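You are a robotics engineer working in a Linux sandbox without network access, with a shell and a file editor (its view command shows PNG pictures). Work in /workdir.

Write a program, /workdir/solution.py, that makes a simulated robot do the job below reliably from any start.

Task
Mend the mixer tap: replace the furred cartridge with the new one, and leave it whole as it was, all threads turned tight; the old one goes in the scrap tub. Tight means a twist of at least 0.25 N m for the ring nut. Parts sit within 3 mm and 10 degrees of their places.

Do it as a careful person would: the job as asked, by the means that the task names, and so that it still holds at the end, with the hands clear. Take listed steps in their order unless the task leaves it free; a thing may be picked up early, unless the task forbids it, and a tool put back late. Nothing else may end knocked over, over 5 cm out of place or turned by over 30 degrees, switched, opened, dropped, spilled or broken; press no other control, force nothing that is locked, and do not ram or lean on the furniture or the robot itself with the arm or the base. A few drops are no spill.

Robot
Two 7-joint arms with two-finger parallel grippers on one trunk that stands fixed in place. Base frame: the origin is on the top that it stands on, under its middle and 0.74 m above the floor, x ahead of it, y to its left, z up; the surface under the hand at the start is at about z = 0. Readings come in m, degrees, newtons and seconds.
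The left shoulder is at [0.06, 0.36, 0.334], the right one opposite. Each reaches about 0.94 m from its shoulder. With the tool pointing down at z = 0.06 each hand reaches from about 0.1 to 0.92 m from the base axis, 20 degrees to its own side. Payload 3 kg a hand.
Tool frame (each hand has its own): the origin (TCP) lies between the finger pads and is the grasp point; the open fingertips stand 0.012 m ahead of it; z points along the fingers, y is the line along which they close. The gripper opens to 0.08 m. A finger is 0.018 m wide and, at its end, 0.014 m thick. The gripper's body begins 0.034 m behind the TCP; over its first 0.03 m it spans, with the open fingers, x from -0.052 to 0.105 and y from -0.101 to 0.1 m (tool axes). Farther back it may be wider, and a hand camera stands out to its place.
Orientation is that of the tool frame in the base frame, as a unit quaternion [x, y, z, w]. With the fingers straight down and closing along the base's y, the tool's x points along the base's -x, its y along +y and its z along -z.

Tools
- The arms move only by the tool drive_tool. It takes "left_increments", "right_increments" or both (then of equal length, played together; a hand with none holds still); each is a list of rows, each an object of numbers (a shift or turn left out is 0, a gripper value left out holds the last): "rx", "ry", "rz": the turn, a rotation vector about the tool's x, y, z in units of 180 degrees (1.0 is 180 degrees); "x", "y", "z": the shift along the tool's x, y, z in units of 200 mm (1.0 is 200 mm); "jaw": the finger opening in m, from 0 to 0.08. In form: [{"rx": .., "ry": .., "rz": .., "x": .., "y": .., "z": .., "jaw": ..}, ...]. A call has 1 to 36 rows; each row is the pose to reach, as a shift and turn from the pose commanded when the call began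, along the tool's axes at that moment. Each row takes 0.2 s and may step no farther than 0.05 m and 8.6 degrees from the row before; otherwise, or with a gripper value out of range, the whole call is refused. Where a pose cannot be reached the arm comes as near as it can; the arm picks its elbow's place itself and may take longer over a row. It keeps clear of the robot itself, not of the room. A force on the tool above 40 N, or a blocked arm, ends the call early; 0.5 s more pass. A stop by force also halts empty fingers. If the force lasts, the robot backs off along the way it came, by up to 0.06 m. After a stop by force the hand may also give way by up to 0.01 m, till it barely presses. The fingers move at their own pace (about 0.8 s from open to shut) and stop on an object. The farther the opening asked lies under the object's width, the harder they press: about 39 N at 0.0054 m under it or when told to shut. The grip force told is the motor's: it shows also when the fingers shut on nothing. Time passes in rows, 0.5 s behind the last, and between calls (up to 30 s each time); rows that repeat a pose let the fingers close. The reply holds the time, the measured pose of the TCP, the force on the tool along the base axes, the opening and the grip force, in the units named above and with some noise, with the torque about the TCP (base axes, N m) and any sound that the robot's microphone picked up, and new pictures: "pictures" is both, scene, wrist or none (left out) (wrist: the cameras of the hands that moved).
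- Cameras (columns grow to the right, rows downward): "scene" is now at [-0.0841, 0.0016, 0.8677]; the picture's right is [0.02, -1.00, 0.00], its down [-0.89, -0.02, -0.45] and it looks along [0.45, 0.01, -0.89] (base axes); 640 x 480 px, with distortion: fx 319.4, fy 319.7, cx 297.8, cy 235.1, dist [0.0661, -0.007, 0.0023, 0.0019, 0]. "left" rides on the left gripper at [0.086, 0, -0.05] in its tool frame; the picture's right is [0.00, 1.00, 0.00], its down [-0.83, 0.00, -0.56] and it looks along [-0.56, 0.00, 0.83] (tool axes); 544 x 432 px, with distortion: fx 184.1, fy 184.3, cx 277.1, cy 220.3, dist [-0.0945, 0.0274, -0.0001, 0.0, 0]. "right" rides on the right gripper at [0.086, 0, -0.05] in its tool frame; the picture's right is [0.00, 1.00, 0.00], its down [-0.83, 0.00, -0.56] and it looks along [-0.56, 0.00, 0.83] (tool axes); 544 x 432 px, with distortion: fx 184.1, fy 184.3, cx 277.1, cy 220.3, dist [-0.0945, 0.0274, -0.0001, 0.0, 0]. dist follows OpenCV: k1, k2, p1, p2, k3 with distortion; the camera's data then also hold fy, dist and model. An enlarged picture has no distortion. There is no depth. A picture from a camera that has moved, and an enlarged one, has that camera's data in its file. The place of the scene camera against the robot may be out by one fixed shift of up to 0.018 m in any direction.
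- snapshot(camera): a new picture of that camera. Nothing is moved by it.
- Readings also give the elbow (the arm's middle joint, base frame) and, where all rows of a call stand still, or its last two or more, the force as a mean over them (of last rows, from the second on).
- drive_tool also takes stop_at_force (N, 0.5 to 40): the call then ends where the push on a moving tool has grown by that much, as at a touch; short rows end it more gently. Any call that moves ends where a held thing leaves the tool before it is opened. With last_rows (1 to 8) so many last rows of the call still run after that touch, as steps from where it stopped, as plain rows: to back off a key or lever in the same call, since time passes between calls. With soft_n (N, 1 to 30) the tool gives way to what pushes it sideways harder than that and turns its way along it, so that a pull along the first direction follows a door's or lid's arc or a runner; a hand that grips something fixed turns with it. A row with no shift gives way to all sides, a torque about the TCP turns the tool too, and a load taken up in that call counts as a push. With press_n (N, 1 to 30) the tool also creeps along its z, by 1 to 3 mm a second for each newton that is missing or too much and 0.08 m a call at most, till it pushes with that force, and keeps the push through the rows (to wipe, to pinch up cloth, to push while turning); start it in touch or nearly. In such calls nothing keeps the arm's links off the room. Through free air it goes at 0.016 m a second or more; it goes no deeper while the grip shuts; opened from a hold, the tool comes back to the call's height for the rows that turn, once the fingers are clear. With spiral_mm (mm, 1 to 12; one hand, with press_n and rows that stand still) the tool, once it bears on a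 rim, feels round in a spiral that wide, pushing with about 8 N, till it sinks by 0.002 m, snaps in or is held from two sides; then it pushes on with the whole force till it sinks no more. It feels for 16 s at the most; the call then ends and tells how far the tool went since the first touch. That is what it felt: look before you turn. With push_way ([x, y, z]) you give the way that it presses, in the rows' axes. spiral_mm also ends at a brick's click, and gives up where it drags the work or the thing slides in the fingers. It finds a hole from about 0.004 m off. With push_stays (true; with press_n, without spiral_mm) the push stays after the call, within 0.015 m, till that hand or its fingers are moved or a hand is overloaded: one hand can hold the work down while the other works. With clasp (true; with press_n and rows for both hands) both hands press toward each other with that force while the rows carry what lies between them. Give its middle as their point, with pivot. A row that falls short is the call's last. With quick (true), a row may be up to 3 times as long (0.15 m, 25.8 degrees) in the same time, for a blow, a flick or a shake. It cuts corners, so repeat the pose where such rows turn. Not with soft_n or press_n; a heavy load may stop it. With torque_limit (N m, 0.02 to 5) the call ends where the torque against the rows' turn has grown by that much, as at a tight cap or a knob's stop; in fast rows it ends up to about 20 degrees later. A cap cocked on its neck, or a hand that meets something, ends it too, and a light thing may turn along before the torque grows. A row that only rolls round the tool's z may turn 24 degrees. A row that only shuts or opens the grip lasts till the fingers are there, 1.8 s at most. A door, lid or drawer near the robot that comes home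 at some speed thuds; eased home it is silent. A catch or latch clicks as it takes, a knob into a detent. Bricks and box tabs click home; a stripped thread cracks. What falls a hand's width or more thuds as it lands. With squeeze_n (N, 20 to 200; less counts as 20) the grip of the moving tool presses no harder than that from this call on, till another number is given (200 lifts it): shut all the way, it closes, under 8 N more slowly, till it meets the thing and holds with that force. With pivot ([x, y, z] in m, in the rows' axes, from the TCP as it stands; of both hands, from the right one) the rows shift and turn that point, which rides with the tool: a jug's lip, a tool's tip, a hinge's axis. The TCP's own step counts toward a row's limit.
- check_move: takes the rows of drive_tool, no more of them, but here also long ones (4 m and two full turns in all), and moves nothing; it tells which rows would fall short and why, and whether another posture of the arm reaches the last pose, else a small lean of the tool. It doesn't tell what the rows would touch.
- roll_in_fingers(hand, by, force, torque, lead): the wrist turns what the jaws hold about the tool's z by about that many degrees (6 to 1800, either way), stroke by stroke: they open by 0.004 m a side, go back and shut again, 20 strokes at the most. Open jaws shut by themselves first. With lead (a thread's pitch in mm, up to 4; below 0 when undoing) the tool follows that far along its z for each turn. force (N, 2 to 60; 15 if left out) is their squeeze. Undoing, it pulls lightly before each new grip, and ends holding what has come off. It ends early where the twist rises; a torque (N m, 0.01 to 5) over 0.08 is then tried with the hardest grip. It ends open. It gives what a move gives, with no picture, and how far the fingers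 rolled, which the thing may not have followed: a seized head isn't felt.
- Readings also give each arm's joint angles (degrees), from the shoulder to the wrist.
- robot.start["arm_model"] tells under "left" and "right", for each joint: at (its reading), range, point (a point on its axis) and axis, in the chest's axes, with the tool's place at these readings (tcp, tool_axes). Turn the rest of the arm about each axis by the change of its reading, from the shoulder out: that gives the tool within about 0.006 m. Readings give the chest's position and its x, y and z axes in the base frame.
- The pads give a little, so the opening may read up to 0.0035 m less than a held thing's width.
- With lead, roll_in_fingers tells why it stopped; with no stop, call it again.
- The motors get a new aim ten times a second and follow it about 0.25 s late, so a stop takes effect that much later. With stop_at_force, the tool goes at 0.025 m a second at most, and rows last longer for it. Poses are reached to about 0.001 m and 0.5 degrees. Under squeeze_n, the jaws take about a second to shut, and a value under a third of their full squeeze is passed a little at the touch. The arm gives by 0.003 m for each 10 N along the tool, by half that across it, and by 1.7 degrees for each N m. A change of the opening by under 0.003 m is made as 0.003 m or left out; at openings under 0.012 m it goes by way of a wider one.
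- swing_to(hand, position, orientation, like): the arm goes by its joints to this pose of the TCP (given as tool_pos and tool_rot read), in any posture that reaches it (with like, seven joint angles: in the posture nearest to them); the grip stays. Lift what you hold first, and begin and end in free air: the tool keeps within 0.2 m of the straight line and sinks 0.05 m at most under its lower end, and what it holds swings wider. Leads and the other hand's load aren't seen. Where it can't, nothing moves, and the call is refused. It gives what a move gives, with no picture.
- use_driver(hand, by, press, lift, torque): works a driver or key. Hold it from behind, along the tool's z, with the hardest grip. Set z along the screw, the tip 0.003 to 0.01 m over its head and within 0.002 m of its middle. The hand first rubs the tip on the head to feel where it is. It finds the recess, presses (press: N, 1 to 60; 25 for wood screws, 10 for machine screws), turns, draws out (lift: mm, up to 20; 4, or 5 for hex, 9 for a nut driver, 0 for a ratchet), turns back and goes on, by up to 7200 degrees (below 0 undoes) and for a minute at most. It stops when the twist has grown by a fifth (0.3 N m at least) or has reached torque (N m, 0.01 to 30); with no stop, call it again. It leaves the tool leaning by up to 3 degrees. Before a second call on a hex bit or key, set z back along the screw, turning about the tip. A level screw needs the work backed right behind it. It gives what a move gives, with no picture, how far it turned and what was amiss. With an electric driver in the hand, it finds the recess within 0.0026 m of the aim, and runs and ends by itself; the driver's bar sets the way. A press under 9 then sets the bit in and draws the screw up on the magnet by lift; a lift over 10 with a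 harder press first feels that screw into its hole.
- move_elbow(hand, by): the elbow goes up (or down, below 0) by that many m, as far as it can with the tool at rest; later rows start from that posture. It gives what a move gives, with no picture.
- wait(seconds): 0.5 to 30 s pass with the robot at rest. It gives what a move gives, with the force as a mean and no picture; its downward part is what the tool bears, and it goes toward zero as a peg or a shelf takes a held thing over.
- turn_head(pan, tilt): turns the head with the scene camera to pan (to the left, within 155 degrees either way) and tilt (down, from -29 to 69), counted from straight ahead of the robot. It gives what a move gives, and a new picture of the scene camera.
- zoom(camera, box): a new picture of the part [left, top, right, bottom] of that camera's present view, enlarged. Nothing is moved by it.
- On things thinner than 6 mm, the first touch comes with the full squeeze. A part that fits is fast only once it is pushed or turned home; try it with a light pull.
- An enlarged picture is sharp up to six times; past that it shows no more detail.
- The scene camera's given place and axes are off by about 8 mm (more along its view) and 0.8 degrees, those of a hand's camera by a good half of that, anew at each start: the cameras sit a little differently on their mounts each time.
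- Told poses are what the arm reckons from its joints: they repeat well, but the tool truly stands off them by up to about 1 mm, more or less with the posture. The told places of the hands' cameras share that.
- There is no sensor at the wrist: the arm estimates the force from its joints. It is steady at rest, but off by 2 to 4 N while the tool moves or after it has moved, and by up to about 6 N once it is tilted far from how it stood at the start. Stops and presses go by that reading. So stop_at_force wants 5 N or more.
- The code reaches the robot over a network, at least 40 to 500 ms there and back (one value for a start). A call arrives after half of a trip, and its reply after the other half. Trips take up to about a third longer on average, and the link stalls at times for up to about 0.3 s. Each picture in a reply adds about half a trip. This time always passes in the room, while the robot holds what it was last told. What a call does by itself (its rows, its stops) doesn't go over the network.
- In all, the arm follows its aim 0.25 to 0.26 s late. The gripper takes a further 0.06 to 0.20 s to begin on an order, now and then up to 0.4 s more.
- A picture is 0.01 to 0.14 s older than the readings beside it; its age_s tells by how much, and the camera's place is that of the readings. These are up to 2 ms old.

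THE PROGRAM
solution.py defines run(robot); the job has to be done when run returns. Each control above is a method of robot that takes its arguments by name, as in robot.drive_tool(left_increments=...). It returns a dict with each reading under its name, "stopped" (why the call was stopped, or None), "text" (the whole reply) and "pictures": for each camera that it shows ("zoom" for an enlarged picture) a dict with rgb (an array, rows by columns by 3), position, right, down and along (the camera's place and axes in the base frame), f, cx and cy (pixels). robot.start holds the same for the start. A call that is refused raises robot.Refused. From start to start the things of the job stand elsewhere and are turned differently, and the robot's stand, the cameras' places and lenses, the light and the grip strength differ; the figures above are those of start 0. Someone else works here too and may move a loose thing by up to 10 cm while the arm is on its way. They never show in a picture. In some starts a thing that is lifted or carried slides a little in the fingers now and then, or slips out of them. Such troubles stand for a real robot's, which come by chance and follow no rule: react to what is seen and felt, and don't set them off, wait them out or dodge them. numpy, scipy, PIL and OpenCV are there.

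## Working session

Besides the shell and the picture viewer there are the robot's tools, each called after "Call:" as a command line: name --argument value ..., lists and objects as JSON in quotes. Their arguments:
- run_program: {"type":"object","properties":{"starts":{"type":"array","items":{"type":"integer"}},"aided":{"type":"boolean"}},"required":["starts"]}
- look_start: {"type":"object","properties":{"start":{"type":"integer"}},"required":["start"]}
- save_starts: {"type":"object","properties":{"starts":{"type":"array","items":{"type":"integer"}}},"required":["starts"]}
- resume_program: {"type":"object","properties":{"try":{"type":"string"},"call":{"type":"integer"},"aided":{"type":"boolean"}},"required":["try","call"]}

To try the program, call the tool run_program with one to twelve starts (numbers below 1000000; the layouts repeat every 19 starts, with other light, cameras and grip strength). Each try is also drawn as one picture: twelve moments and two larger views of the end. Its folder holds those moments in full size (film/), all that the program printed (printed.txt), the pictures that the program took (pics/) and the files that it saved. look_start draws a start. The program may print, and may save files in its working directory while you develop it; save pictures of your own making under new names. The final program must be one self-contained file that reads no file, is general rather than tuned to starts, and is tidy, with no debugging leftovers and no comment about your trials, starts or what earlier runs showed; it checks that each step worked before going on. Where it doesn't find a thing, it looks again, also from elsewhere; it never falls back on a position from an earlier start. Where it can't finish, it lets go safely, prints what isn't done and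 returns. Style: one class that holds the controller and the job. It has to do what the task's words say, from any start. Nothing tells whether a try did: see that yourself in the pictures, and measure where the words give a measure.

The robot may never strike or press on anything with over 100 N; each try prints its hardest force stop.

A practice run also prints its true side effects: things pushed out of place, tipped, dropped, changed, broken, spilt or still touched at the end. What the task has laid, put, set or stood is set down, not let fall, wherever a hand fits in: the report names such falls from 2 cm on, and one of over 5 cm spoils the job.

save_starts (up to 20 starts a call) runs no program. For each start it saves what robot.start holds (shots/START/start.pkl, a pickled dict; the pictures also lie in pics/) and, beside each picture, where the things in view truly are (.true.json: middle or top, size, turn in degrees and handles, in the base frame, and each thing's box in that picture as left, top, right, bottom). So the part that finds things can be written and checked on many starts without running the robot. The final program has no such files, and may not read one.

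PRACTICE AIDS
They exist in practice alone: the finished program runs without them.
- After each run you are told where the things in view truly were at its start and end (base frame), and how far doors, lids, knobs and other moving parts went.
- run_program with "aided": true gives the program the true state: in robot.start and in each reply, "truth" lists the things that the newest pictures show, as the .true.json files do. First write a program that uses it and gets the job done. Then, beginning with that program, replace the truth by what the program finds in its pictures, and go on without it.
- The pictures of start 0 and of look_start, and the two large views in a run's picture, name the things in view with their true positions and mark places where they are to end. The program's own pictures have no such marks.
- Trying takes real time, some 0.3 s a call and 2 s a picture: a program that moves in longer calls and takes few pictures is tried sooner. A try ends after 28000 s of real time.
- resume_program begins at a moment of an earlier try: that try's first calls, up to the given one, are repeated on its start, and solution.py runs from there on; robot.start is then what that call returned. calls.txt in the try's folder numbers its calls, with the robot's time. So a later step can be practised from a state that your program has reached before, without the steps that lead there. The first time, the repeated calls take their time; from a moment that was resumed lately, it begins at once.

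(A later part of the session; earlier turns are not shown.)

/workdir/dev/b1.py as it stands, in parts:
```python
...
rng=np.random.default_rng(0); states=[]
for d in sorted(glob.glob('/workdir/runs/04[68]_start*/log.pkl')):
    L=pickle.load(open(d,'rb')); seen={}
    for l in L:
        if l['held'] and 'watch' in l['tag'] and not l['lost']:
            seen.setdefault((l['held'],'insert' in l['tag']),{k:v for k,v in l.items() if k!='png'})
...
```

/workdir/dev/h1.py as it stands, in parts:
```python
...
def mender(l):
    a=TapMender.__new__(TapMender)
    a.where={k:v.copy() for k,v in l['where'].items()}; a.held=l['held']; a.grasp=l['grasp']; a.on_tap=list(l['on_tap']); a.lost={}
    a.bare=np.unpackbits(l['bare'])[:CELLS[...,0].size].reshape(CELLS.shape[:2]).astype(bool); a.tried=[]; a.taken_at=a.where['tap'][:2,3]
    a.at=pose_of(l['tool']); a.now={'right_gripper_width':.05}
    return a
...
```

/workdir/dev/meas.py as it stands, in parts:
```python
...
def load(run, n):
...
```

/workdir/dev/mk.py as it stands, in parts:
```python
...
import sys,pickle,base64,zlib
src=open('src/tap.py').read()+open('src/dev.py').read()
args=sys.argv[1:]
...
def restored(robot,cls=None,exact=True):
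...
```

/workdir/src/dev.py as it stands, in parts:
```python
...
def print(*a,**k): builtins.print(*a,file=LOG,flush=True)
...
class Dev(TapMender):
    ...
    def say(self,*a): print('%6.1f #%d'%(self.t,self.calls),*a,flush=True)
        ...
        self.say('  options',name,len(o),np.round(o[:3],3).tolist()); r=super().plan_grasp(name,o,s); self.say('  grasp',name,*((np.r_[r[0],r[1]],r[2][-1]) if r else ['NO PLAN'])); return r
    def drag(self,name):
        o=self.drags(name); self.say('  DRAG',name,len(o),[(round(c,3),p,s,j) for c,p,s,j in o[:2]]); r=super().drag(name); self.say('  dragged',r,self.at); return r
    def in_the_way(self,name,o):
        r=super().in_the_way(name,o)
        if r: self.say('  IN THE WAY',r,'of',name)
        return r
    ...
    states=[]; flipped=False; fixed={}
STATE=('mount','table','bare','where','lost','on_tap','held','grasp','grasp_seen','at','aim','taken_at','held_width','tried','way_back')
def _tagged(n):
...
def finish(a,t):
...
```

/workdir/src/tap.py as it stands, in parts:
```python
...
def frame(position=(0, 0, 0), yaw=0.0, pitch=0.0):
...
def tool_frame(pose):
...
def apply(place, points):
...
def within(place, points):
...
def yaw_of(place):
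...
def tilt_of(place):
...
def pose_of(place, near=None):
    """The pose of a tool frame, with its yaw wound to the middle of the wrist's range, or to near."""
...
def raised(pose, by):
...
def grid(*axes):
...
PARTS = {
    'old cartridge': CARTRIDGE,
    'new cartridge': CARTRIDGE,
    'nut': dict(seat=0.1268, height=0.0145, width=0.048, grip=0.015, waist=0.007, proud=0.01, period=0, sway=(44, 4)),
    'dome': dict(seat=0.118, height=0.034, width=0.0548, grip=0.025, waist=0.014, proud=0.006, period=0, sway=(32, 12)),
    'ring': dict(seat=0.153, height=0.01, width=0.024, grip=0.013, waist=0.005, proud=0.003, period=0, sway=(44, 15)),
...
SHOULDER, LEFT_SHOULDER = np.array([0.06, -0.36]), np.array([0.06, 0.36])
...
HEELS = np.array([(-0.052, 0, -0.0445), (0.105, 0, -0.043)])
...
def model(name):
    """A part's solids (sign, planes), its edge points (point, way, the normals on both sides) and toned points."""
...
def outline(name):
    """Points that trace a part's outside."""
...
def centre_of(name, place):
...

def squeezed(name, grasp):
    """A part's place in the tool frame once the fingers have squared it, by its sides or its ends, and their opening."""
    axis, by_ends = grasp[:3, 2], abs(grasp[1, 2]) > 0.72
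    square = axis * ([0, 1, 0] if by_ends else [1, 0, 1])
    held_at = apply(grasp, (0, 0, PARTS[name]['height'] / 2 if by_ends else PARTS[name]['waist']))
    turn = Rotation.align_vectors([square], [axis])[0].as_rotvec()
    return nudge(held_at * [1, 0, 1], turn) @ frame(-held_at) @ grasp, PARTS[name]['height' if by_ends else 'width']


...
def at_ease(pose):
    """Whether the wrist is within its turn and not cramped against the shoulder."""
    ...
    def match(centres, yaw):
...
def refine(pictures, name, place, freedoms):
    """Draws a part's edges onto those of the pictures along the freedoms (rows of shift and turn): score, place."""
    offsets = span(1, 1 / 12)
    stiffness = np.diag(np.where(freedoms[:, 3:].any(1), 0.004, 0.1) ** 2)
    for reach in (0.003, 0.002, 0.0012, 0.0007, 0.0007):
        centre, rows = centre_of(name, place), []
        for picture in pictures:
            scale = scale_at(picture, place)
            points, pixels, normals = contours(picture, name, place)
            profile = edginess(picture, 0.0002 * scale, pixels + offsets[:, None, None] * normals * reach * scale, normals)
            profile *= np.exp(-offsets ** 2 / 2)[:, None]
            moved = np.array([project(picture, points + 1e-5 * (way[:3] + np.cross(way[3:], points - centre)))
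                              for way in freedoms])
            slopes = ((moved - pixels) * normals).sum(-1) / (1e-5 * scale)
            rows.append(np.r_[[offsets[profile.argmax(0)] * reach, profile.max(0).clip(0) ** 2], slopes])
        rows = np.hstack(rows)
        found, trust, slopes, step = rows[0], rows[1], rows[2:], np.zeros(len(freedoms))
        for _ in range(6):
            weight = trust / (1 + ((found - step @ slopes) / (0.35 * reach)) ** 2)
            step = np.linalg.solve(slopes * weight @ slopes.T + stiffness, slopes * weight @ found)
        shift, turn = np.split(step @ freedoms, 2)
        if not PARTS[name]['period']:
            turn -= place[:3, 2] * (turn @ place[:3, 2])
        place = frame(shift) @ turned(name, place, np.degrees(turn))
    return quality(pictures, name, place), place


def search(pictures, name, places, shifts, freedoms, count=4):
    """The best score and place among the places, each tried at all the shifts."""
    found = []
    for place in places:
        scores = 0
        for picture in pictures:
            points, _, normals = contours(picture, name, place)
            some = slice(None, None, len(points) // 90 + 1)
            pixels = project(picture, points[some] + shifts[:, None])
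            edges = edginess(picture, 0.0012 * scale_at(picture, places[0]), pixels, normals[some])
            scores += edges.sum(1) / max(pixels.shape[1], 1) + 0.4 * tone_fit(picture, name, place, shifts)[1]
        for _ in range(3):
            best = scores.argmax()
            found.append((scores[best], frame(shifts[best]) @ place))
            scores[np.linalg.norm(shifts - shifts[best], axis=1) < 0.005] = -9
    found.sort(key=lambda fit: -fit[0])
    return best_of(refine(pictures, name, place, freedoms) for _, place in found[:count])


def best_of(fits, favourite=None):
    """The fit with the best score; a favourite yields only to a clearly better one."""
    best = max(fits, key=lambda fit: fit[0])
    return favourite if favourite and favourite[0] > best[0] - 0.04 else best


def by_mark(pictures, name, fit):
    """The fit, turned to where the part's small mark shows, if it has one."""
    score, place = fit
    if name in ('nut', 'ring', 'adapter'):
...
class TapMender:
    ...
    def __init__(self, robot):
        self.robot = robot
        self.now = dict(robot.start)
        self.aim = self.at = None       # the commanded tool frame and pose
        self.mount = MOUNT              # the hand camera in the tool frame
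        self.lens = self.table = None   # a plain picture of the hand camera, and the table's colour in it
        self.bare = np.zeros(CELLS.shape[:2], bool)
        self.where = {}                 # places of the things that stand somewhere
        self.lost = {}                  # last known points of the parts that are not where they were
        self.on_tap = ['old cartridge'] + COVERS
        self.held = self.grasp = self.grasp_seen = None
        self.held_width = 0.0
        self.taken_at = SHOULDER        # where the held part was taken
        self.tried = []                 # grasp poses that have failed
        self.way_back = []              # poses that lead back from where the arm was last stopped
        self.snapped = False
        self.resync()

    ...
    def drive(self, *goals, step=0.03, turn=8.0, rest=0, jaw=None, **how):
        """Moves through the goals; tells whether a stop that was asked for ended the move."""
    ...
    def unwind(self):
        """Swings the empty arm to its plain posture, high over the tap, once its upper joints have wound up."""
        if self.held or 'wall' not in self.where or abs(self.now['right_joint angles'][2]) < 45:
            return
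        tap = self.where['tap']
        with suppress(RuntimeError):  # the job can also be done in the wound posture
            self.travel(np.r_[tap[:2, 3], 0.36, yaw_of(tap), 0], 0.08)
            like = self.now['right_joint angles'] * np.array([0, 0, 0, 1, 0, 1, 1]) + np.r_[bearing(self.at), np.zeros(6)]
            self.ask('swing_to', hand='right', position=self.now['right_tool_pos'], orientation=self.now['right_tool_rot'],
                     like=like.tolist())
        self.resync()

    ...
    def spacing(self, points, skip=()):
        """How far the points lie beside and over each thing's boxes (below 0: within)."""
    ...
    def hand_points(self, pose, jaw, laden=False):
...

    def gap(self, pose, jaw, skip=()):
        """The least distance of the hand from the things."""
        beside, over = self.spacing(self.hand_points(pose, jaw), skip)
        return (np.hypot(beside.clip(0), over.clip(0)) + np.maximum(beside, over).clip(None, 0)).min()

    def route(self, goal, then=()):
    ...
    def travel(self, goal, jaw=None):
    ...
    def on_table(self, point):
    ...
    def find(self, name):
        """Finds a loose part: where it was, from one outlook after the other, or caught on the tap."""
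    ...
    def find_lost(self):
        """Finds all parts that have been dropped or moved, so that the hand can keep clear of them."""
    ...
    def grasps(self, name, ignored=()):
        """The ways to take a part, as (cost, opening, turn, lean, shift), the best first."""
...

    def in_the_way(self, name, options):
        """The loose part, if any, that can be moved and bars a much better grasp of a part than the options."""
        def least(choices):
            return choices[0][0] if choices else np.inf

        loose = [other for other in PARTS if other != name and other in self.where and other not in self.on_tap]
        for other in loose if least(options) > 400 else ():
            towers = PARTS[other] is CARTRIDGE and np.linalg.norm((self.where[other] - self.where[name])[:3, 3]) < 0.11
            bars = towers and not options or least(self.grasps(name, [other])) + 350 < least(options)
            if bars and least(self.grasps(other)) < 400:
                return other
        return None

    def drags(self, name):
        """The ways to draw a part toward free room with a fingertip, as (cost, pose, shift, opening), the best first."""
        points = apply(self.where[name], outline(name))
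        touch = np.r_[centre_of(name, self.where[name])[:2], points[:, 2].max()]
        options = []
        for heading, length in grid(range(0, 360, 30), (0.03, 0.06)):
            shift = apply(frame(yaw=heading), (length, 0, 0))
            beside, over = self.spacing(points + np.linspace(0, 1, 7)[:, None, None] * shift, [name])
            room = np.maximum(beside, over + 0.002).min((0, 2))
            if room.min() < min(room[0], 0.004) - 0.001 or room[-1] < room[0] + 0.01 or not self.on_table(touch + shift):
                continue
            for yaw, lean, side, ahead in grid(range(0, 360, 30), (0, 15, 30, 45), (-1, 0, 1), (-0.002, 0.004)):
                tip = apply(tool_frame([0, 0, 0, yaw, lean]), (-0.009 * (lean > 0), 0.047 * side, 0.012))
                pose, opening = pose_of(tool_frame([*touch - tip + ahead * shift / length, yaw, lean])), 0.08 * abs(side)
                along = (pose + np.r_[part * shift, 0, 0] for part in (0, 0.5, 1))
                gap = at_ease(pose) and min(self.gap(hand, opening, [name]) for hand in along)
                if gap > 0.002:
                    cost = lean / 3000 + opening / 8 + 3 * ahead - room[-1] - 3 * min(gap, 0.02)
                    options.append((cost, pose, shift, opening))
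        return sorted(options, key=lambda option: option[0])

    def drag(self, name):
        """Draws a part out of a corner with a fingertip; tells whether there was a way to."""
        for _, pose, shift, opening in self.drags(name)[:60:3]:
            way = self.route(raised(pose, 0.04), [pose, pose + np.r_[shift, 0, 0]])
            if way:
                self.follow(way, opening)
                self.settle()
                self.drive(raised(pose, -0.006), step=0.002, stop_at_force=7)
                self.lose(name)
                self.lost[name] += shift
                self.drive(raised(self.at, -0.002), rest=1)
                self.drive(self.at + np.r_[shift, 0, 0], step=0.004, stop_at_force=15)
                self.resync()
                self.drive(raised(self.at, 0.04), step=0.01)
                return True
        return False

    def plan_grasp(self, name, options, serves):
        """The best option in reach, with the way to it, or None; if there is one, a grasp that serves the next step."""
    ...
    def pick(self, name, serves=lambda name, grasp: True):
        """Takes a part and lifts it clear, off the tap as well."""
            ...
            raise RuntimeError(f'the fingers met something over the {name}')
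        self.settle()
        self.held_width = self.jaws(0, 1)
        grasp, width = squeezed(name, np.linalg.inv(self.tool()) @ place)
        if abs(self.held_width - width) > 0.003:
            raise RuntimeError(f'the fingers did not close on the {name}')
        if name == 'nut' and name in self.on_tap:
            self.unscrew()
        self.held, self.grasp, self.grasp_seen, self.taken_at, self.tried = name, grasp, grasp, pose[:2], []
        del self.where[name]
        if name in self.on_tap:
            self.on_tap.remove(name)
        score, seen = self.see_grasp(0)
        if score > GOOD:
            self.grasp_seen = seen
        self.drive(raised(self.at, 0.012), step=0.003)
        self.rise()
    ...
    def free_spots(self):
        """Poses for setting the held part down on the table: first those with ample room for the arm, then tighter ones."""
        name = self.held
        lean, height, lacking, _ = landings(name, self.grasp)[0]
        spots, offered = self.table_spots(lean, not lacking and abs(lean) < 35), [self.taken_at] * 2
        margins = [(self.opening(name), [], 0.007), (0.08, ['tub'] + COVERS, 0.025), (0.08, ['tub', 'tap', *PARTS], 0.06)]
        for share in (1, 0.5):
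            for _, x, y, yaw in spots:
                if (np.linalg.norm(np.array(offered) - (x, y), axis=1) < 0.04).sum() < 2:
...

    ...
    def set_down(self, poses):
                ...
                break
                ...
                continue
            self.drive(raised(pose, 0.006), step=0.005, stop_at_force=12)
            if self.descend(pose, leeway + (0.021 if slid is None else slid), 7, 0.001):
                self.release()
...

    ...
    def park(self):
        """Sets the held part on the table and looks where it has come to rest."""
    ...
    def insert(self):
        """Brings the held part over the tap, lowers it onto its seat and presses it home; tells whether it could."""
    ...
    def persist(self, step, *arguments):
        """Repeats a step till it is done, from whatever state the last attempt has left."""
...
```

```bash
cd /workdir; sed -i "s#runs/04\[68\]_start\*#runs/0[45]?_start*#; s#if l\['held'\] and 'watch' in l\['tag'\] and not l\['lost'\]:#if l['held'] and 'watch' in l['tag'] and not l['lost'] and len(l.get('bare',[]))==4304 and all(tilt_of(v)<5 for v in l['where'].values()):#" dev/b1.py; python dev/b1.py | head -1; cat > dev/b2.py <<'E'
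"""b2.py FROM TO [only failures file]: chain of grasp / drag plans on the bench"""
import sys,time; sys.path.insert(0,'/workdir/dev')
from h1 import *
C=pickle.load(open('/tmp/bench.pkl','rb'))
def setup(i):
    run,l,name,P=C[i]; a=mender(l); a.held=None; a.where[name]=P.copy(); return a,name
def chain(i):
    a,name=setup(i); steps=[]
    for _ in range(4):
        G=a.grasps(name); o=a.in_the_way(name,G)
        if o: steps.append('move '+o); del a.where[o]; continue
        if G and G[0][0]<900: return True,steps
        D=a.drags(name)
        if D: steps.append('drag'); a.where[name]=frame(D[0][2])@a.where[name]; continue
        return bool(G),steps+['poor' if G else 'STUCK']
    return bool(a.grasps(name)),steps
if __name__=='__main__':
    ids=eval(sys.argv[1])
    for i in ids:
        t=time.time(); ok,steps=chain(i); a,name=setup(i); P=a.where[name]; c=centre_of(name,P)
        print(i,'OK  ' if ok else 'FAIL',name,'tilt %.0f'%tilt_of(P),'tap',within(a.where['tap'],c).round(3),'tub',within(a.where['tub'],c)[:2].round(3),'leaf',within(a.where['leaflet'],c)[:2].round(3),'sh %.2f'%np.linalg.norm(c[:2]-SHOULDER),steps,'%.0fs'%(time.time()-t),flush=True)
E
export OMP_NUM_THREADS=1 OPENBLAS_NUM_THREADS=1; (timeout 560 python dev/b2.py "range(0,300,2)" > /tmp/b_a0.txt &); timeout 560 python dev/b2.py "range(1,300,2)" > /tmp/b_a1.txt; cat /tmp/b_a?.txt | wc -l; grep -h FAIL /tmp/b_a?.txt | sort -n
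```

```text
738 [0, 1, 2, 3, 4, 5, 6, 7, 8, 9, 10, 11, 12, 13, 14, 15, 16, 17, 18]
297
0 FAIL old cartridge tilt 90 tap [-0.055 -0.278  0.017] tub [0.01  0.098] leaf [-0.25  -0.348] sh 0.37 ['STUCK'] 4s
1 FAIL handle tilt 178 tap [-0.116 -0.01   0.016] tub [0.042 0.374] leaf [-0.315  0.065] sh 0.49 ['STUCK'] 13s
2 FAIL adapter tilt 90 tap [-0.134 -0.022  0.008] tub [-0.105  0.243] leaf [-0.335 -0.069] sh 0.47 ['STUCK'] 10s
3 FAIL ring tilt 0 tap [ 0.088 -0.063  0.005] tub [0.207 0.112] leaf [-0.121 -0.018] sh 0.49 ['STUCK'] 4s
21 FAIL ring tilt 180 tap [ 0.098 -0.078  0.005] tub [0.091 0.103] leaf [-0.122  0.003] sh 0.48 ['STUCK'] 4s
32 FAIL adapter tilt 180 tap [ 0.043 -0.095  0.008] tub [0.037 0.083] leaf [-0.17  -0.005] sh 0.43 ['move old cartridge', 'STUCK'] 1s
41 FAIL adapter tilt 180 tap [ 0.056 -0.149  0.012] tub [0.045 0.043] leaf [-0.162 -0.066] sh 0.40 ['move old cartridge', 'STUCK'] 5s
46 FAIL adapter tilt 90 tap [ 0.08  -0.105  0.007] tub [0.077 0.068] leaf [-0.138 -0.024] sh 0.45 ['STUCK'] 9s
55 FAIL dome tilt 0 tap [0.001 0.054 0.052] tub [0.15  0.383] leaf [-0.188  0.103] sh 0.59 ['STUCK'] 4s
58 FAIL handle tilt 90 tap [ 0.088 -0.004  0.023] tub [ 0.305 -0.01 ] leaf [-0.142  0.041] sh 0.59 ['STUCK'] 2s
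60 FAIL dome tilt 180 tap [-0.097  0.024  0.017] tub [0.085 0.37 ] leaf [-0.38   0.082] sh 0.62 ['STUCK'] 13s
83 FAIL adapter tilt 90 tap [-0.025 -0.039  0.042] tub [0.156 0.139] leaf [-0.31   0.051] sh 0.50 ['STUCK'] 5s
91 FAIL ring tilt 0 tap [-0.066 -0.017  0.005] tub [0.092 0.259] leaf [-0.288  0.04 ] sh 0.46 ['move new cartridge', 'STUCK'] 7s
103 FAIL adapter tilt 90 tap [0.065 0.007 0.007] tub [0.017 0.405] leaf [-0.192 -0.044] sh 0.67 ['STUCK'] 10s
112 FAIL adapter tilt 0 tap [0.085 0.015 0.008] tub [0.229 0.305] leaf [-0.113  0.048] sh 0.61 ['STUCK'] 1s
136 FAIL dome tilt 90 tap [ 0.088 -0.014  0.028] tub [0.097 0.167] leaf [-0.127  0.067] sh 0.52 ['STUCK'] 5s
139 FAIL handle tilt 0 tap [ 0.114 -0.014  0.015] tub [0.039 0.335] leaf [-0.151 -0.02 ] sh 0.61 ['STUCK'] 1s
141 FAIL ring tilt 90 tap [-0.087 -0.017  0.012] tub [-0.1    0.217] leaf [-0.373 -0.031] sh 0.49 ['STUCK'] 10s
149 FAIL adapter tilt 90 tap [-0.045 -0.014  0.042] tub [0.136 0.309] leaf [-0.332  0.039] sh 0.60 ['STUCK'] 9s
167 FAIL nut tilt 180 tap [-0.084 -0.045  0.007] tub [-0.065  0.135] leaf [-0.319  0.032] sh 0.47 ['STUCK'] 8s
171 FAIL adapter tilt 180 tap [0.079 0.016 0.008] tub [0.074 0.208] leaf [-0.207  0.001] sh 0.61 ['drag', 'STUCK'] 11s
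175 FAIL nut tilt 180 tap [-0.045  0.036  0.042] tub [0.284 0.141] leaf [-0.33   0.134] sh 0.56 ['STUCK'] 9s
180 FAIL nut tilt 90 tap [-0.123 -0.008  0.024] tub [-0.116  0.24 ] leaf [-0.403 -0.014] sh 0.48 ['STUCK'] 16s
188 FAIL nut tilt 90 tap [ 0.091 -0.02   0.024] tub [0.217 0.267] leaf [-0.114  0.012] sh 0.59 ['STUCK'] 7s
194 FAIL handle tilt 0 tap [0.081 0.039 0.016] tub [0.348 0.263] leaf [-0.152 -0.007] sh 0.66 ['drag', 'STUCK'] 4s
199 FAIL ring tilt 90 tap [ 0.103 -0.107  0.012] tub [0.093 0.073] leaf [-0.114 -0.025] sh 0.46 ['STUCK'] 5s
200 FAIL ring tilt 0 tap [ 0.067 -0.04   0.005] tub [-0.004  0.298] leaf [-0.2   -0.042] sh 0.55 ['STUCK'] 12s
204 FAIL ring tilt 180 tap [-0.047  0.003  0.04 ] tub [0.134 0.241] leaf [-0.342  0.061] sh 0.55 ['STUCK'] 14s
206 FAIL dome tilt 0 tap [-0.129 -0.018  0.017] tub [0.056 0.282] leaf [-0.35   0.028] sh 0.43 ['STUCK'] 15s
207 FAIL nut tilt 0 tap [ 0.009 -0.049  0.042] tub [0.034 0.233] leaf [-0.197 -0.114] sh 0.51 ['STUCK'] 4s
211 FAIL adapter tilt 180 tap [-0.062 -0.025  0.008] tub [-0.089  0.333] leaf [-0.311 -0.095] sh 0.58 ['STUCK'] 4s
213 FAIL ring tilt 0 tap [ 0.074 -0.033  0.005] tub [0.093 0.148] leaf [-0.141  0.049] sh 0.49 ['STUCK'] 3s
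223 FAIL old cartridge tilt 90 tap [-0.123 -0.003  0.017] tub [0.014 0.38 ] leaf [-0.32  0.07] sh 0.49 ['move new cartridge', 'STUCK'] 10s
227 FAIL adapter tilt 180 tap [-0.123 -0.003  0.008] tub [0.144 0.348] leaf [-0.359 -0.012] sh 0.56 ['STUCK'] 14s
249 FAIL dome tilt 180 tap [-0.108  0.001  0.017] tub [-0.114  0.155] leaf [-0.334  0.081] sh 0.50 ['STUCK'] 12s
272 FAIL adapter tilt 90 tap [-0.059 -0.005  0.007] tub [-0.01   0.328] leaf [-0.378  0.052] sh 0.56 ['STUCK'] 12s
277 FAIL adapter tilt 90 tap [ 0.05  -0.01   0.042] tub [0.212 0.21 ] leaf [-0.174  0.051] sh 0.53 ['STUCK'] 11s
278 FAIL ring tilt 180 tap [-0.047 -0.012  0.04 ] tub [-0.036  0.181] leaf [-0.261  0.078] sh 0.45 ['STUCK'] 13s
281 FAIL ring tilt 180 tap [ 0.059 -0.084  0.005] tub [0.069 0.095] leaf [-0.162 -0.   ] sh 0.44 ['STUCK'] 7s
```

```bash
cd /workdir; cat > dev/b3.py <<'E'
import re,glob,numpy as np
for d in sorted(glob.glob('/workdir/runs/0[2-5]?_start*/log.txt')):
    T=open(d,errors='ignore').read().split('\n'); run=d.split('/')[-2]
    m=[re.search(r'tap \[\s*(\S+)\s+(\S+)',l) for l in T if '  tap [' in l]
    if not m: continue
    tap=np.array(m[-1].groups(),float)
    J={}
    try:
        for l in open(d.replace('log.txt','joints.txt')):
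            g=re.match(r'(\d+) \S+ \[.*?\] \[(.*?)\].*\] (\S*)',l)
            if g: J[int(g[1])]=(np.array(eval(g[2])),g[3])
    except: pass
    for i,l in enumerate(T):
        if 'left the tool' in l and 'drive_tool' in l:
            call=int(re.search(r'#(\d+)',l)[1]); name=re.search(r'the (.*) slipped',' '.join(T[i:i+3]))
            name=name[1].split('the ')[-1] if name else '?'
            nxt=next((x for x in T[i:] if 'inspect '+name in x and 'NOT SEEN' not in x or 'on tap? '+name in x and 'NOT SEEN' not in x),'')
            g=re.search(r' at \[\s*(\S+)\s+(\S+)\s+(\S+?)\s*\].*?tilt (\S+)',nxt)
            p=J.get(call)
            print(run,name,'z',re.search(r' z (\S+)',l)[1],'from',(p[0][:2]-tap).round(2) if p else '',p[1] if p else '','->',(np.array(g.groups()[:2],float)-tap).round(3) if g else '',g[3] if g else '',g[4] if g else '')
E
python dev/b3.py; ls -d runs/0[2-5]?_start* | wc -l
```

```text
036_start8 dome z 0.1489 from   -> [-0.04  -0.181] 0. 0.0
039_start201 adapter z 0.061 from   -> [ 0.172 -0.299] 0.0012 3.8
039_start201 old cartridge z 0.167 from   -> [ 0. -0.] 0.0952 0.0
039_start202 ring z 0.0592 from   -> [ 0.113 -0.367] 0. 0.0
040_start212 nut z 0.1656 from   -> [ 0. -0.] 0.1316 0.0
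040_start216 new cartridge z 0.1029 from   -> [-0.058 -0.165] 0.0174 90.0
041_start211 adapter z 0.0437 from   -> [ 0.16 -0.34] 0.016 180.0
042_start222 nut z 0.0775 from   -> [-0.024 -0.599] 0.0145 180.0
042_start222 nut z 0.0535 from   -> [ 0.016 -0.58 ] 0.0145 180.0
042_start225 handle z 0.1998 from   -> [-0.186 -0.098] 0.0317 178.0
042_start227 handle z 0.2092 from   -> [0. 0.] 0.1569 0.0
042_start230 handle z 0.1568 from   -> [ 0.029 -0.115] 0. 0.0
042_start230 nut z 0.1108 from   -> [ 0.272 -0.206] 0.0145 180.0
045_start311 dome z 0.1503 from   -> [ 0.227 -0.45 ] 0.034 180.0
049_start222 nut z 0.0272 from [ 0.08 -0.53] pick -> [ 0.082 -0.528] 0. 0.0
049_start237 adapter z 0.0943 from [ 0.17 -0.3 ] park/set_down -> [-0.091 -0.072] 0.0205 93.2
049_start237 new cartridge z 0.1055 from [-0.09 -0.06] pick/pick -> [-0.093 -0.065] 0. 0.0
050_start239 dome z 0.0727 from [ 0.09 -0.25] park/set_down -> [ 0.076 -0.183] 0.0361 165.5
050_start239 nut z 0.068 from [-0.06 -0.14] park/set_down -> [-0.096 -0.086] 0.0145 180.0
050_start240 old cartridge z 0.2073 from [ 0. -0.] pick -> [0. 0.] 0.0954 0.0
050_start242 nut z 0.2017 from [-0.02 -0.06] park/set_down -> [-0.058 -0.201] 0. 0.0
050_start242 adapter z 0.0917 from [-0.08 -0.11] insert -> [-0.102 -0.138] 0. 0.0
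050_start244 new cartridge z 0.1783 from [-0.1   0.04] pick/park/set_down -> [-0.088  0.06 ] 0.0174 90.0
050_start246 ring z 0.1522 from [ 0.04 -0.15] park/set_down -> [ 0.03  -0.109] 0. 0.0
162
```

```bash
cd /workdir; cp src/tap.py src/tap_v4b.py; python - <<'E'
s=open('src/tap.py').read()
def rep(a,b):
    global s
    assert s.count(a)==1,(s.count(a),a)
    s=s.replace(a,b)
rep('''    def gap(self, pose, jaw, skip=()):
        """The least distance of the hand from the things."""
        beside, over = self.spacing(self.hand_points(pose, jaw), skip)
        return (np.hypot(beside.clip(0), over.clip(0)) + np.maximum(beside, over).clip(None, 0)).min()
''','''    def gap(self, pose, jaw, skip=(), shifts=np.zeros(3)):
        """The least distance of the hand from the things, for each shift of it."""
        beside, over = self.spacing(self.hand_points(pose, jaw) + shifts[..., None, :], skip)
        return (np.hypot(beside.clip(0), over.clip(0)) + np.maximum(beside, over).clip(None, 0)).min((0, -1))
''')
a=s.index("    def drags(self, name):"); b=s.index("    def drag(self, name):")
s=s[:a]+'''    def touches(self, name):
        """The best ways to put a fingertip on a part, as (cost, pose, opening)."""
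        centre, points = centre_of(name, self.where[name]), crest(name, self.where[name])
        options = []
        for yaw, lean, side in grid(range(0, 360, 15), (-25, -12, 0, 15, 30, 45, 55), (-1, 0, 1)):
            tip = apply(tool_frame([0, 0, 0, yaw, lean]), (-0.009 * np.sign(lean), 0.047 * side, 0.012))
            pose, opening = pose_of(tool_frame([*points[0] - tip, yaw, lean])), 0.08 * abs(side)
            if at_ease(pose) and apply(tool_frame(pose), HEELS)[:, 2].min() > 0.004:
                gaps = self.gap(pose, opening, [name], points - points[0])
                costs = abs(lean) / 3000 + opening / 8 + np.linalg.norm((points - centre)[:, :2], axis=1) - 3 * gaps.clip(None, 0.015)
                best = costs.argmin()
                if gaps[best] > -0.001:
                    options.append((costs[best], pose + np.r_[points[best] - points[0], 0, 0], opening))
        return sorted(options, key=lambda option: option[0])[:40]

    def drags(self, name):
        """The ways to draw a part toward free room with a fingertip, as (cost, pose, shift, opening), the best first."""
        points, touches, options = apply(self.where[name], outline(name)), self.touches(name), []
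        for heading, length in grid(range(0, 360, 15), (0.015, 0.03, 0.06, 0.09)):
            way = apply(frame(yaw=heading), grid(np.linspace(0, length, 7), [0], [0]))
            beside, over = self.spacing(points + way[:, None], [name])
            room = np.maximum(beside, over + 0.002).min((0, 2))
            if room.min() < min(room[0], 0.002) - 0.002 or room[-1] < room[0] + 0.008 or not self.on_table(points[0] + way[-1]):
                continue
            for cost, pose, opening in touches:
                gaps = self.gap(pose, opening, [name], way[::2])
                if gaps.min() > min(gaps[0], 0.003) - 0.001 and at_ease(pose + np.r_[way[-1], 0, 0]):
                    options.append((cost + length / 4 - room[-1] - min(gaps[-1], 0.03), pose, way[-1], opening))
        return sorted(options, key=lambda option: option[0])

'''+s[b:]
rep('''def squeezed(name, grasp):''','''def crest(name, place):
    """Points on which a part can be pressed without squirting away: over its centre, and on its highest faces."""
    points = apply(place, np.concatenate([outline(name), *(points for _, points in model(name)[2])]))
    near = np.linalg.norm((points[:, None] - points)[..., :2], axis=-1) < 0.02
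    tops = points[points[:, 2] > np.where(near, points[:, 2], 0).max(1) - 0.003]
    _, spread = np.unique((tops[:, :2] / 0.008).round(), axis=0, return_index=True)
    return np.r_[[np.r_[centre_of(name, place)[:2], points[:, 2].max()]], tops[spread]]


def squeezed(name, grasp):''')
open('src/tap.py','w').write(s)
E
F=$(grep -h FAIL /tmp/b_a?.txt | sort -n | cut -d' ' -f1 | tr '\n' ','); echo "[$F]" > /tmp/F; export OMP_NUM_THREADS=1 OPENBLAS_NUM_THREADS=1; (timeout 560 python dev/b2.py "[$F][0::2]" > /tmp/b_b0.txt &); timeout 560 python dev/b2.py "[$F][1::2]" > /tmp/b_b1.txt; sleep 15; cat /tmp/b_b?.txt | sort -n; cat /tmp/b_b?.txt | grep -c FAIL
```

```text
0 FAIL old cartridge tilt 90 tap [-0.055 -0.278  0.017] tub [0.01  0.098] leaf [-0.25  -0.348] sh 0.37 ['STUCK'] 5s
1 OK   handle tilt 178 tap [-0.116 -0.01   0.016] tub [0.042 0.374] leaf [-0.315  0.065] sh 0.49 ['drag', 'drag'] 15s
2 OK   adapter tilt 90 tap [-0.134 -0.022  0.008] tub [-0.105  0.243] leaf [-0.335 -0.069] sh 0.47 ['drag'] 6s
3 OK   ring tilt 0 tap [ 0.088 -0.063  0.005] tub [0.207 0.112] leaf [-0.121 -0.018] sh 0.49 ['drag'] 5s
21 OK   ring tilt 180 tap [ 0.098 -0.078  0.005] tub [0.091 0.103] leaf [-0.122  0.003] sh 0.48 ['drag', 'poor'] 11s
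32 FAIL adapter tilt 180 tap [ 0.043 -0.095  0.008] tub [0.037 0.083] leaf [-0.17  -0.005] sh 0.43 ['move old cartridge', 'STUCK'] 3s
41 OK   adapter tilt 180 tap [ 0.056 -0.149  0.012] tub [0.045 0.043] leaf [-0.162 -0.066] sh 0.40 ['move old cartridge', 'drag'] 4s
46 OK   adapter tilt 90 tap [ 0.08  -0.105  0.007] tub [0.077 0.068] leaf [-0.138 -0.024] sh 0.45 ['drag', 'poor'] 10s
55 OK   dome tilt 0 tap [0.001 0.054 0.052] tub [0.15  0.383] leaf [-0.188  0.103] sh 0.59 ['drag'] 9s
58 FAIL handle tilt 90 tap [ 0.088 -0.004  0.023] tub [ 0.305 -0.01 ] leaf [-0.142  0.041] sh 0.59 ['STUCK'] 4s
60 OK   dome tilt 180 tap [-0.097  0.024  0.017] tub [0.085 0.37 ] leaf [-0.38   0.082] sh 0.62 ['drag'] 14s
83 OK   adapter tilt 90 tap [-0.025 -0.039  0.042] tub [0.156 0.139] leaf [-0.31   0.051] sh 0.50 ['drag'] 8s
91 FAIL ring tilt 0 tap [-0.066 -0.017  0.005] tub [0.092 0.259] leaf [-0.288  0.04 ] sh 0.46 ['move new cartridge', 'STUCK'] 4s
103 OK   adapter tilt 90 tap [0.065 0.007 0.007] tub [0.017 0.405] leaf [-0.192 -0.044] sh 0.67 ['drag', 'drag'] 10s
112 FAIL adapter tilt 0 tap [0.085 0.015 0.008] tub [0.229 0.305] leaf [-0.113  0.048] sh 0.61 ['STUCK'] 2s
136 FAIL dome tilt 90 tap [ 0.088 -0.014  0.028] tub [0.097 0.167] leaf [-0.127  0.067] sh 0.52 ['STUCK'] 6s
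139 FAIL handle tilt 0 tap [ 0.114 -0.014  0.015] tub [0.039 0.335] leaf [-0.151 -0.02 ] sh 0.61 ['STUCK'] 5s
141 FAIL ring tilt 90 tap [-0.087 -0.017  0.012] tub [-0.1    0.217] leaf [-0.373 -0.031] sh 0.49 ['STUCK'] 5s
149 FAIL adapter tilt 90 tap [-0.045 -0.014  0.042] tub [0.136 0.309] leaf [-0.332  0.039] sh 0.60 ['STUCK'] 4s
167 OK   nut tilt 180 tap [-0.084 -0.045  0.007] tub [-0.065  0.135] leaf [-0.319  0.032] sh 0.47 ['drag'] 13s
171 OK   adapter tilt 180 tap [0.079 0.016 0.008] tub [0.074 0.208] leaf [-0.207  0.001] sh 0.61 ['drag'] 5s
175 OK   nut tilt 180 tap [-0.045  0.036  0.042] tub [0.284 0.141] leaf [-0.33   0.134] sh 0.56 ['drag'] 15s
180 OK   nut tilt 90 tap [-0.123 -0.008  0.024] tub [-0.116  0.24 ] leaf [-0.403 -0.014] sh 0.48 ['drag'] 8s
188 OK   nut tilt 90 tap [ 0.091 -0.02   0.024] tub [0.217 0.267] leaf [-0.114  0.012] sh 0.59 ['drag'] 8s
194 OK   handle tilt 0 tap [0.081 0.039 0.016] tub [0.348 0.263] leaf [-0.152 -0.007] sh 0.66 ['drag'] 6s
199 OK   ring tilt 90 tap [ 0.103 -0.107  0.012] tub [0.093 0.073] leaf [-0.114 -0.025] sh 0.46 ['drag', 'drag', 'poor'] 14s
200 OK   ring tilt 0 tap [ 0.067 -0.04   0.005] tub [-0.004  0.298] leaf [-0.2   -0.042] sh 0.55 ['drag'] 9s
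204 FAIL ring tilt 180 tap [-0.047  0.003  0.04 ] tub [0.134 0.241] leaf [-0.342  0.061] sh 0.55 ['STUCK'] 5s
206 OK   dome tilt 0 tap [-0.129 -0.018  0.017] tub [0.056 0.282] leaf [-0.35   0.028] sh 0.43 ['drag'] 10s
207 OK   nut tilt 0 tap [ 0.009 -0.049  0.042] tub [0.034 0.233] leaf [-0.197 -0.114] sh 0.51 ['drag'] 8s
211 OK   adapter tilt 180 tap [-0.062 -0.025  0.008] tub [-0.089  0.333] leaf [-0.311 -0.095] sh 0.58 ['drag'] 2s
213 FAIL ring tilt 0 tap [ 0.074 -0.033  0.005] tub [0.093 0.148] leaf [-0.141  0.049] sh 0.49 ['STUCK'] 4s
223 OK   old cartridge tilt 90 tap [-0.123 -0.003  0.017] tub [0.014 0.38 ] leaf [-0.32  0.07] sh 0.49 ['move new cartridge', 'drag'] 7s
227 FAIL adapter tilt 180 tap [-0.123 -0.003  0.008] tub [0.144 0.348] leaf [-0.359 -0.012] sh 0.56 ['STUCK'] 2s
249 OK   dome tilt 180 tap [-0.108  0.001  0.017] tub [-0.114  0.155] leaf [-0.334  0.081] sh 0.50 ['drag'] 13s
272 FAIL adapter tilt 90 tap [-0.059 -0.005  0.007] tub [-0.01   0.328] leaf [-0.378  0.052] sh 0.56 ['STUCK'] 4s
277 FAIL adapter tilt 90 tap [ 0.05  -0.01   0.042] tub [0.212 0.21 ] leaf [-0.174  0.051] sh 0.53 ['STUCK'] 4s
278 FAIL ring tilt 180 tap [-0.047 -0.012  0.04 ] tub [-0.036  0.181] leaf [-0.261  0.078] sh 0.45 ['STUCK'] 6s
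281 OK   ring tilt 180 tap [ 0.059 -0.084  0.005] tub [0.069 0.095] leaf [-0.162 -0.   ] sh 0.44 ['drag', 'poor'] 11s
15
```

```bash
cd /workdir; python - <<'E'
s=open('src/tap.py').read()
def rep(a,b):
    global s
    assert s.count(a)==1,(s.count(a),a)
    s=s.replace(a,b)
a=s.index("    def in_the_way(self, name, options):"); b=s.index("    def touches(self, name):")
s=s[:a]+'''    def grasp_cost(self, name, ignored=()):
        return min(self.grasps(name, ignored), default=[np.inf])[0]

    def neighbours(self, name):
        """The loose parts near a part that are easy to take, the nearest first."""
        ranges = {other: np.linalg.norm(centre_of(other, place) - centre_of(name, self.where[name]))
                  for other, place in self.where.items() if other in PARTS and other not in [name, *self.on_tap]}
        return [other for other in sorted(ranges, key=ranges.get) if ranges[other] < 0.17 and self.grasp_cost(other) < 400]

    def in_the_way(self, name):
        """The neighbours that bar a much better grasp of a part."""
        cost = self.grasp_cost(name)
        return [other for other in self.neighbours(name) if self.grasp_cost(name, [other]) + 350 < cost] if cost > 400 else []

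'''+s[b:]
rep('''        for _ in range(3):
            pictures = [] if name in self.on_tap else self.find(name)
            options = self.grasps(name)
            other = self.in_the_way(name, options)
            if other:
                self.pick(other)
                self.park()
                self.find_lost()
                continue
            plan = self.plan_grasp(name, [option for option in options if option[0] < 900], serves)
            if plan is None and name not in self.on_tap and self.drag(name):
                continue
            plan = plan or self.plan_grasp(name, options, serves)
            if plan:
                return pictures, plan
            break
''','''        for _ in range(4):
            pictures = [] if name in self.on_tap else self.find(name)
            others = self.in_the_way(name)
            if not others:
                options = self.grasps(name)
                plan = self.plan_grasp(name, [option for option in options if option[0] < 900], serves)
                if plan is None and name not in self.on_tap and self.drag(name):
                    continue
                plan = plan or self.plan_grasp(name, options, serves)
                if plan:
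                    return pictures, plan
                others = self.neighbours(name)
            if not others:
                break
            self.pick(others[0])
            self.park()
            self.find_lost()
''')
# spots to avoid
rep("        self.taken_at = SHOULDER        # where the held part was taken\n","        self.shunned = []               # points at which the held part was taken, or could not be set down\n")
rep("self.held, self.grasp, self.grasp_seen, self.taken_at, self.tried = name, grasp, grasp, pose[:2], []","self.held, self.grasp, self.grasp_seen, self.shunned, self.tried = name, grasp, grasp, [pose[:2]], []")
rep("abs(lean) < 35), [self.taken_at] * 2","abs(lean) < 35), self.shunned * 2")
rep('''            self.drive(raised(pose, 0.006), step=0.005, stop_at_force=12)
            if self.descend''','''            self.shunned.append(pose[:2])
            self.drive(raised(pose, 0.006), step=0.005, stop_at_force=12)
            if self.descend''')
# unwinding with a load
rep('''        """Swings the empty arm to its plain posture, high over the tap, once its upper joints have wound up."""
        if self.held or 'wall' not in self.where or''','''        """Swings the arm to its plain posture, high over the tap, once its upper joints have wound up."""
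        if 'wall' not in self.where or''')
rep('''            self.travel(np.r_[tap[:2, 3], 0.36, yaw_of(tap), 0], 0.08)
''','''            self.travel(np.r_[tap[:2, 3], 0.36, yaw_of(tap), 0], None if self.held else 0.08)
''')
rep('''                costs = abs(lean) / 3000 + opening / 8 + np.linalg.norm((points - centre)[:, :2], axis=1) - 3 * gaps.clip(None, 0.015)
''','''                costs = abs(lean) / 3000 + opening / 8 + off_centre - 3 * gaps.clip(None, 0.015)
''')
rep('''        centre, points = centre_of(name, self.where[name]), crest(name, self.where[name])
        options = []
''','''        points, options = crest(name, self.where[name]), []
        off_centre = np.linalg.norm((points - points[0])[:, :2], axis=1)
''')
rep('''            if room.min() < min(room[0], 0.002) - 0.002 or room[-1] < room[0] + 0.008 or not self.on_table(points[0] + way[-1]):
                continue
            for cost, pose, opening in touches:
''','''            frees = room.min() > min(room[0], 0.002) - 0.002 and room[-1] > room[0] + 0.008
            for cost, pose, opening in touches if frees and self.on_table(points[0] + way[-1]) else ():
''')
open('src/tap.py','w').write(s)
d=open('src/dev.py').read()
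d=d.replace('''    def in_the_way(self,name,o):
        r=super().in_the_way(name,o)''','''    def neighbours(self,name):
        r=super().neighbours(name); self.say('  neighbours',name,r); return r
    def in_the_way(self,name):
        r=super().in_the_way(name)''').replace("'taken_at'","'shunned'")
d=d.replace("o=self.drags(name); self.say('  DRAG',name,len(o),[(round(c,3),p,s,j) for c,p,s,j in o[:2]]); r=super().drag(name)","r=super().drag(name)")
d=d.replace("    def drag(self,name):","    def drags(self,name):\n        o=super().drags(name); self.say('  DRAG',name,len(o),centre_of(name,self.where[name]),[(round(float(c),3),p,s,float(j)) for c,p,s,j in o[:1]]); return o\n    def drag(self,name):")
open('src/dev.py','w').write(d)
h=open('dev/h1.py').read().replace("a.taken_at=a.where['tap'][:2,3]","a.shunned=[a.where['tap'][:2,3]]"); open('dev/h1.py','w').write(h)
b=open('dev/b2.py').read()
b=b.replace("o=a.in_the_way(name,G)\n        if o: steps.append('move '+o); del a.where[o]; continue","o=a.in_the_way(name)\n        if o: steps.append('move '+o[0]); del a.where[o[0]]; continue")
b=b.replace("        return bool(G),steps+","        o=[] if G else a.neighbours(name)\n        if o: steps.append('clear '+o[0]); del a.where[o[0]]; continue\n        return bool(G),steps+").replace("range(4)","range(6)")
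open('dev/b2.py','w').write(b)
E
awk 'length>125{print FILENAME": "FNR": "length}' src/tap.py; grep -n "taken_at" src/tap.py
cat > dev/mk2.py <<'E'
"""mk2.py RUN_startS CALL [overlay]: solution.py that resumes in mid step, with the hand empty or holding"""
import sys,pickle,base64,zlib,subprocess,numpy as np
run,call=sys.argv[1],int(sys.argv[2])
S=pickle.load(open('runs/%s/states.pkl'%run,'rb')); i=max(i for i,s in enumerate(S) if s['call']<=call)
subprocess.run(['python','dev/mk.py',run,str(i)],stdout=subprocess.DEVNULL)
l=[l for l in pickle.load(open('runs/%s/log.pkl'%run,'rb')) if l['call']<=call][-1]
x={k:l[k] for k in ('where','lost','on_tap','held','grasp')}; x['grasp_seen']=l['grasp']; x['bare']=np.unpackbits(l['bare'])[:153*225].reshape(153,225).astype(bool); x['shunned']=[l['where']['tap'][:2,3]]
src='\nSAVED.update(pickle.loads(zlib.decompress(base64.b64decode(%r))))\nSAVED_CALL=%d\nSAVED.pop("at"); SAVED.pop("aim")\n'%(base64.b64encode(zlib.compress(pickle.dumps(x))).decode(),l['call'])
src+='if SAVED["held"]: SAVED["held_width"]=PARTS[SAVED["held"]]["width"]\n'
src+='''
def run(robot):
    a=restored(robot); t=time.time()
    try: a.persist(getattr(a,SAVED_STEP[0]),*SAVED_STEP[1:]); print('DONE')
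    except Exception: print(traceback.format_exc())
    finally: finish(a,t)
'''
for o in sys.argv[3:]: src+=open(o).read()
open('solution.py','a').write(src); print('resume',run,'at call',l['call'],S[i]['step'],l['held'],list(l['lost']))
E
export OMP_NUM_THREADS=1 OPENBLAS_NUM_THREADS=1; python dev/b2.py "[0,1,2,3,32,58,213]"; python dev/mk2.py 050_start237 126
```

```text
src/tap.py: 1145: 126
0 OK   old cartridge tilt 90 tap [-0.055 -0.278  0.017] tub [0.01  0.098] leaf [-0.25  -0.348] sh 0.37 ['clear handle', 'drag'] 16s
1 OK   handle tilt 178 tap [-0.116 -0.01   0.016] tub [0.042 0.374] leaf [-0.315  0.065] sh 0.49 ['drag', 'drag'] 15s
2 OK   adapter tilt 90 tap [-0.134 -0.022  0.008] tub [-0.105  0.243] leaf [-0.335 -0.069] sh 0.47 ['drag'] 8s
3 OK   ring tilt 0 tap [ 0.088 -0.063  0.005] tub [0.207 0.112] leaf [-0.121 -0.018] sh 0.49 ['drag'] 4s
32 FAIL adapter tilt 180 tap [ 0.043 -0.095  0.008] tub [0.037 0.083] leaf [-0.17  -0.005] sh 0.43 ['clear old cartridge', 'STUCK'] 5s
58 FAIL handle tilt 90 tap [ 0.088 -0.004  0.023] tub [ 0.305 -0.01 ] leaf [-0.142  0.041] sh 0.59 ['STUCK'] 4s
213 FAIL ring tilt 0 tap [ 0.074 -0.033  0.005] tub [0.093 0.148] leaf [-0.141  0.049] sh 0.49 ['STUCK'] 3s
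resume 050_start237 at call 126 ('take_off', 'handle') None ['handle']
```

Call:
resume_program --try "050_start237" --call 126 --aided true

```text
start 237: the program ran to its end; ended at 725 s after 245 calls; force stops 0; side effects: none; picture: runs/051_start237/film.png
truly, at the start (base frame, m): new cartridge middle [0.266, 0.037, 0.04], turned 164.0 degrees; dome cover middle [0.355, 0.1, 0.135], turned -90.0 degrees; mixer handle middle [0.318, 0.1, 0.174], turned -90.0 degrees; scrap tub top [0.369, -0.256, 0.004], turned -64.0 degrees; leaflet middle [0.556, 0.093, 0.133], turned -78.0 degrees; scrap tub middle [0.369, -0.256, 0.02], turned -64.0 degrees
truly, at the end (base frame, m): new cartridge middle [0.226, -0.019, 0.04], turned 113.0 degrees; hot stop ring middle [0.355, 0.1, 0.158], turned -90.0 degrees; stem adapter middle [0.355, 0.1, 0.171], turned -90.0 degrees; dome cover middle [0.355, 0.1, 0.135], turned -90.0 degrees; mixer handle middle [0.452, -0.457, 0.018], turned 153.0 degrees; scrap tub top [0.369, -0.256, 0.004], turned -64.0 degrees; scrap tub middle [0.369, -0.256, 0.02], turned -64.0 degrees
DONE
```

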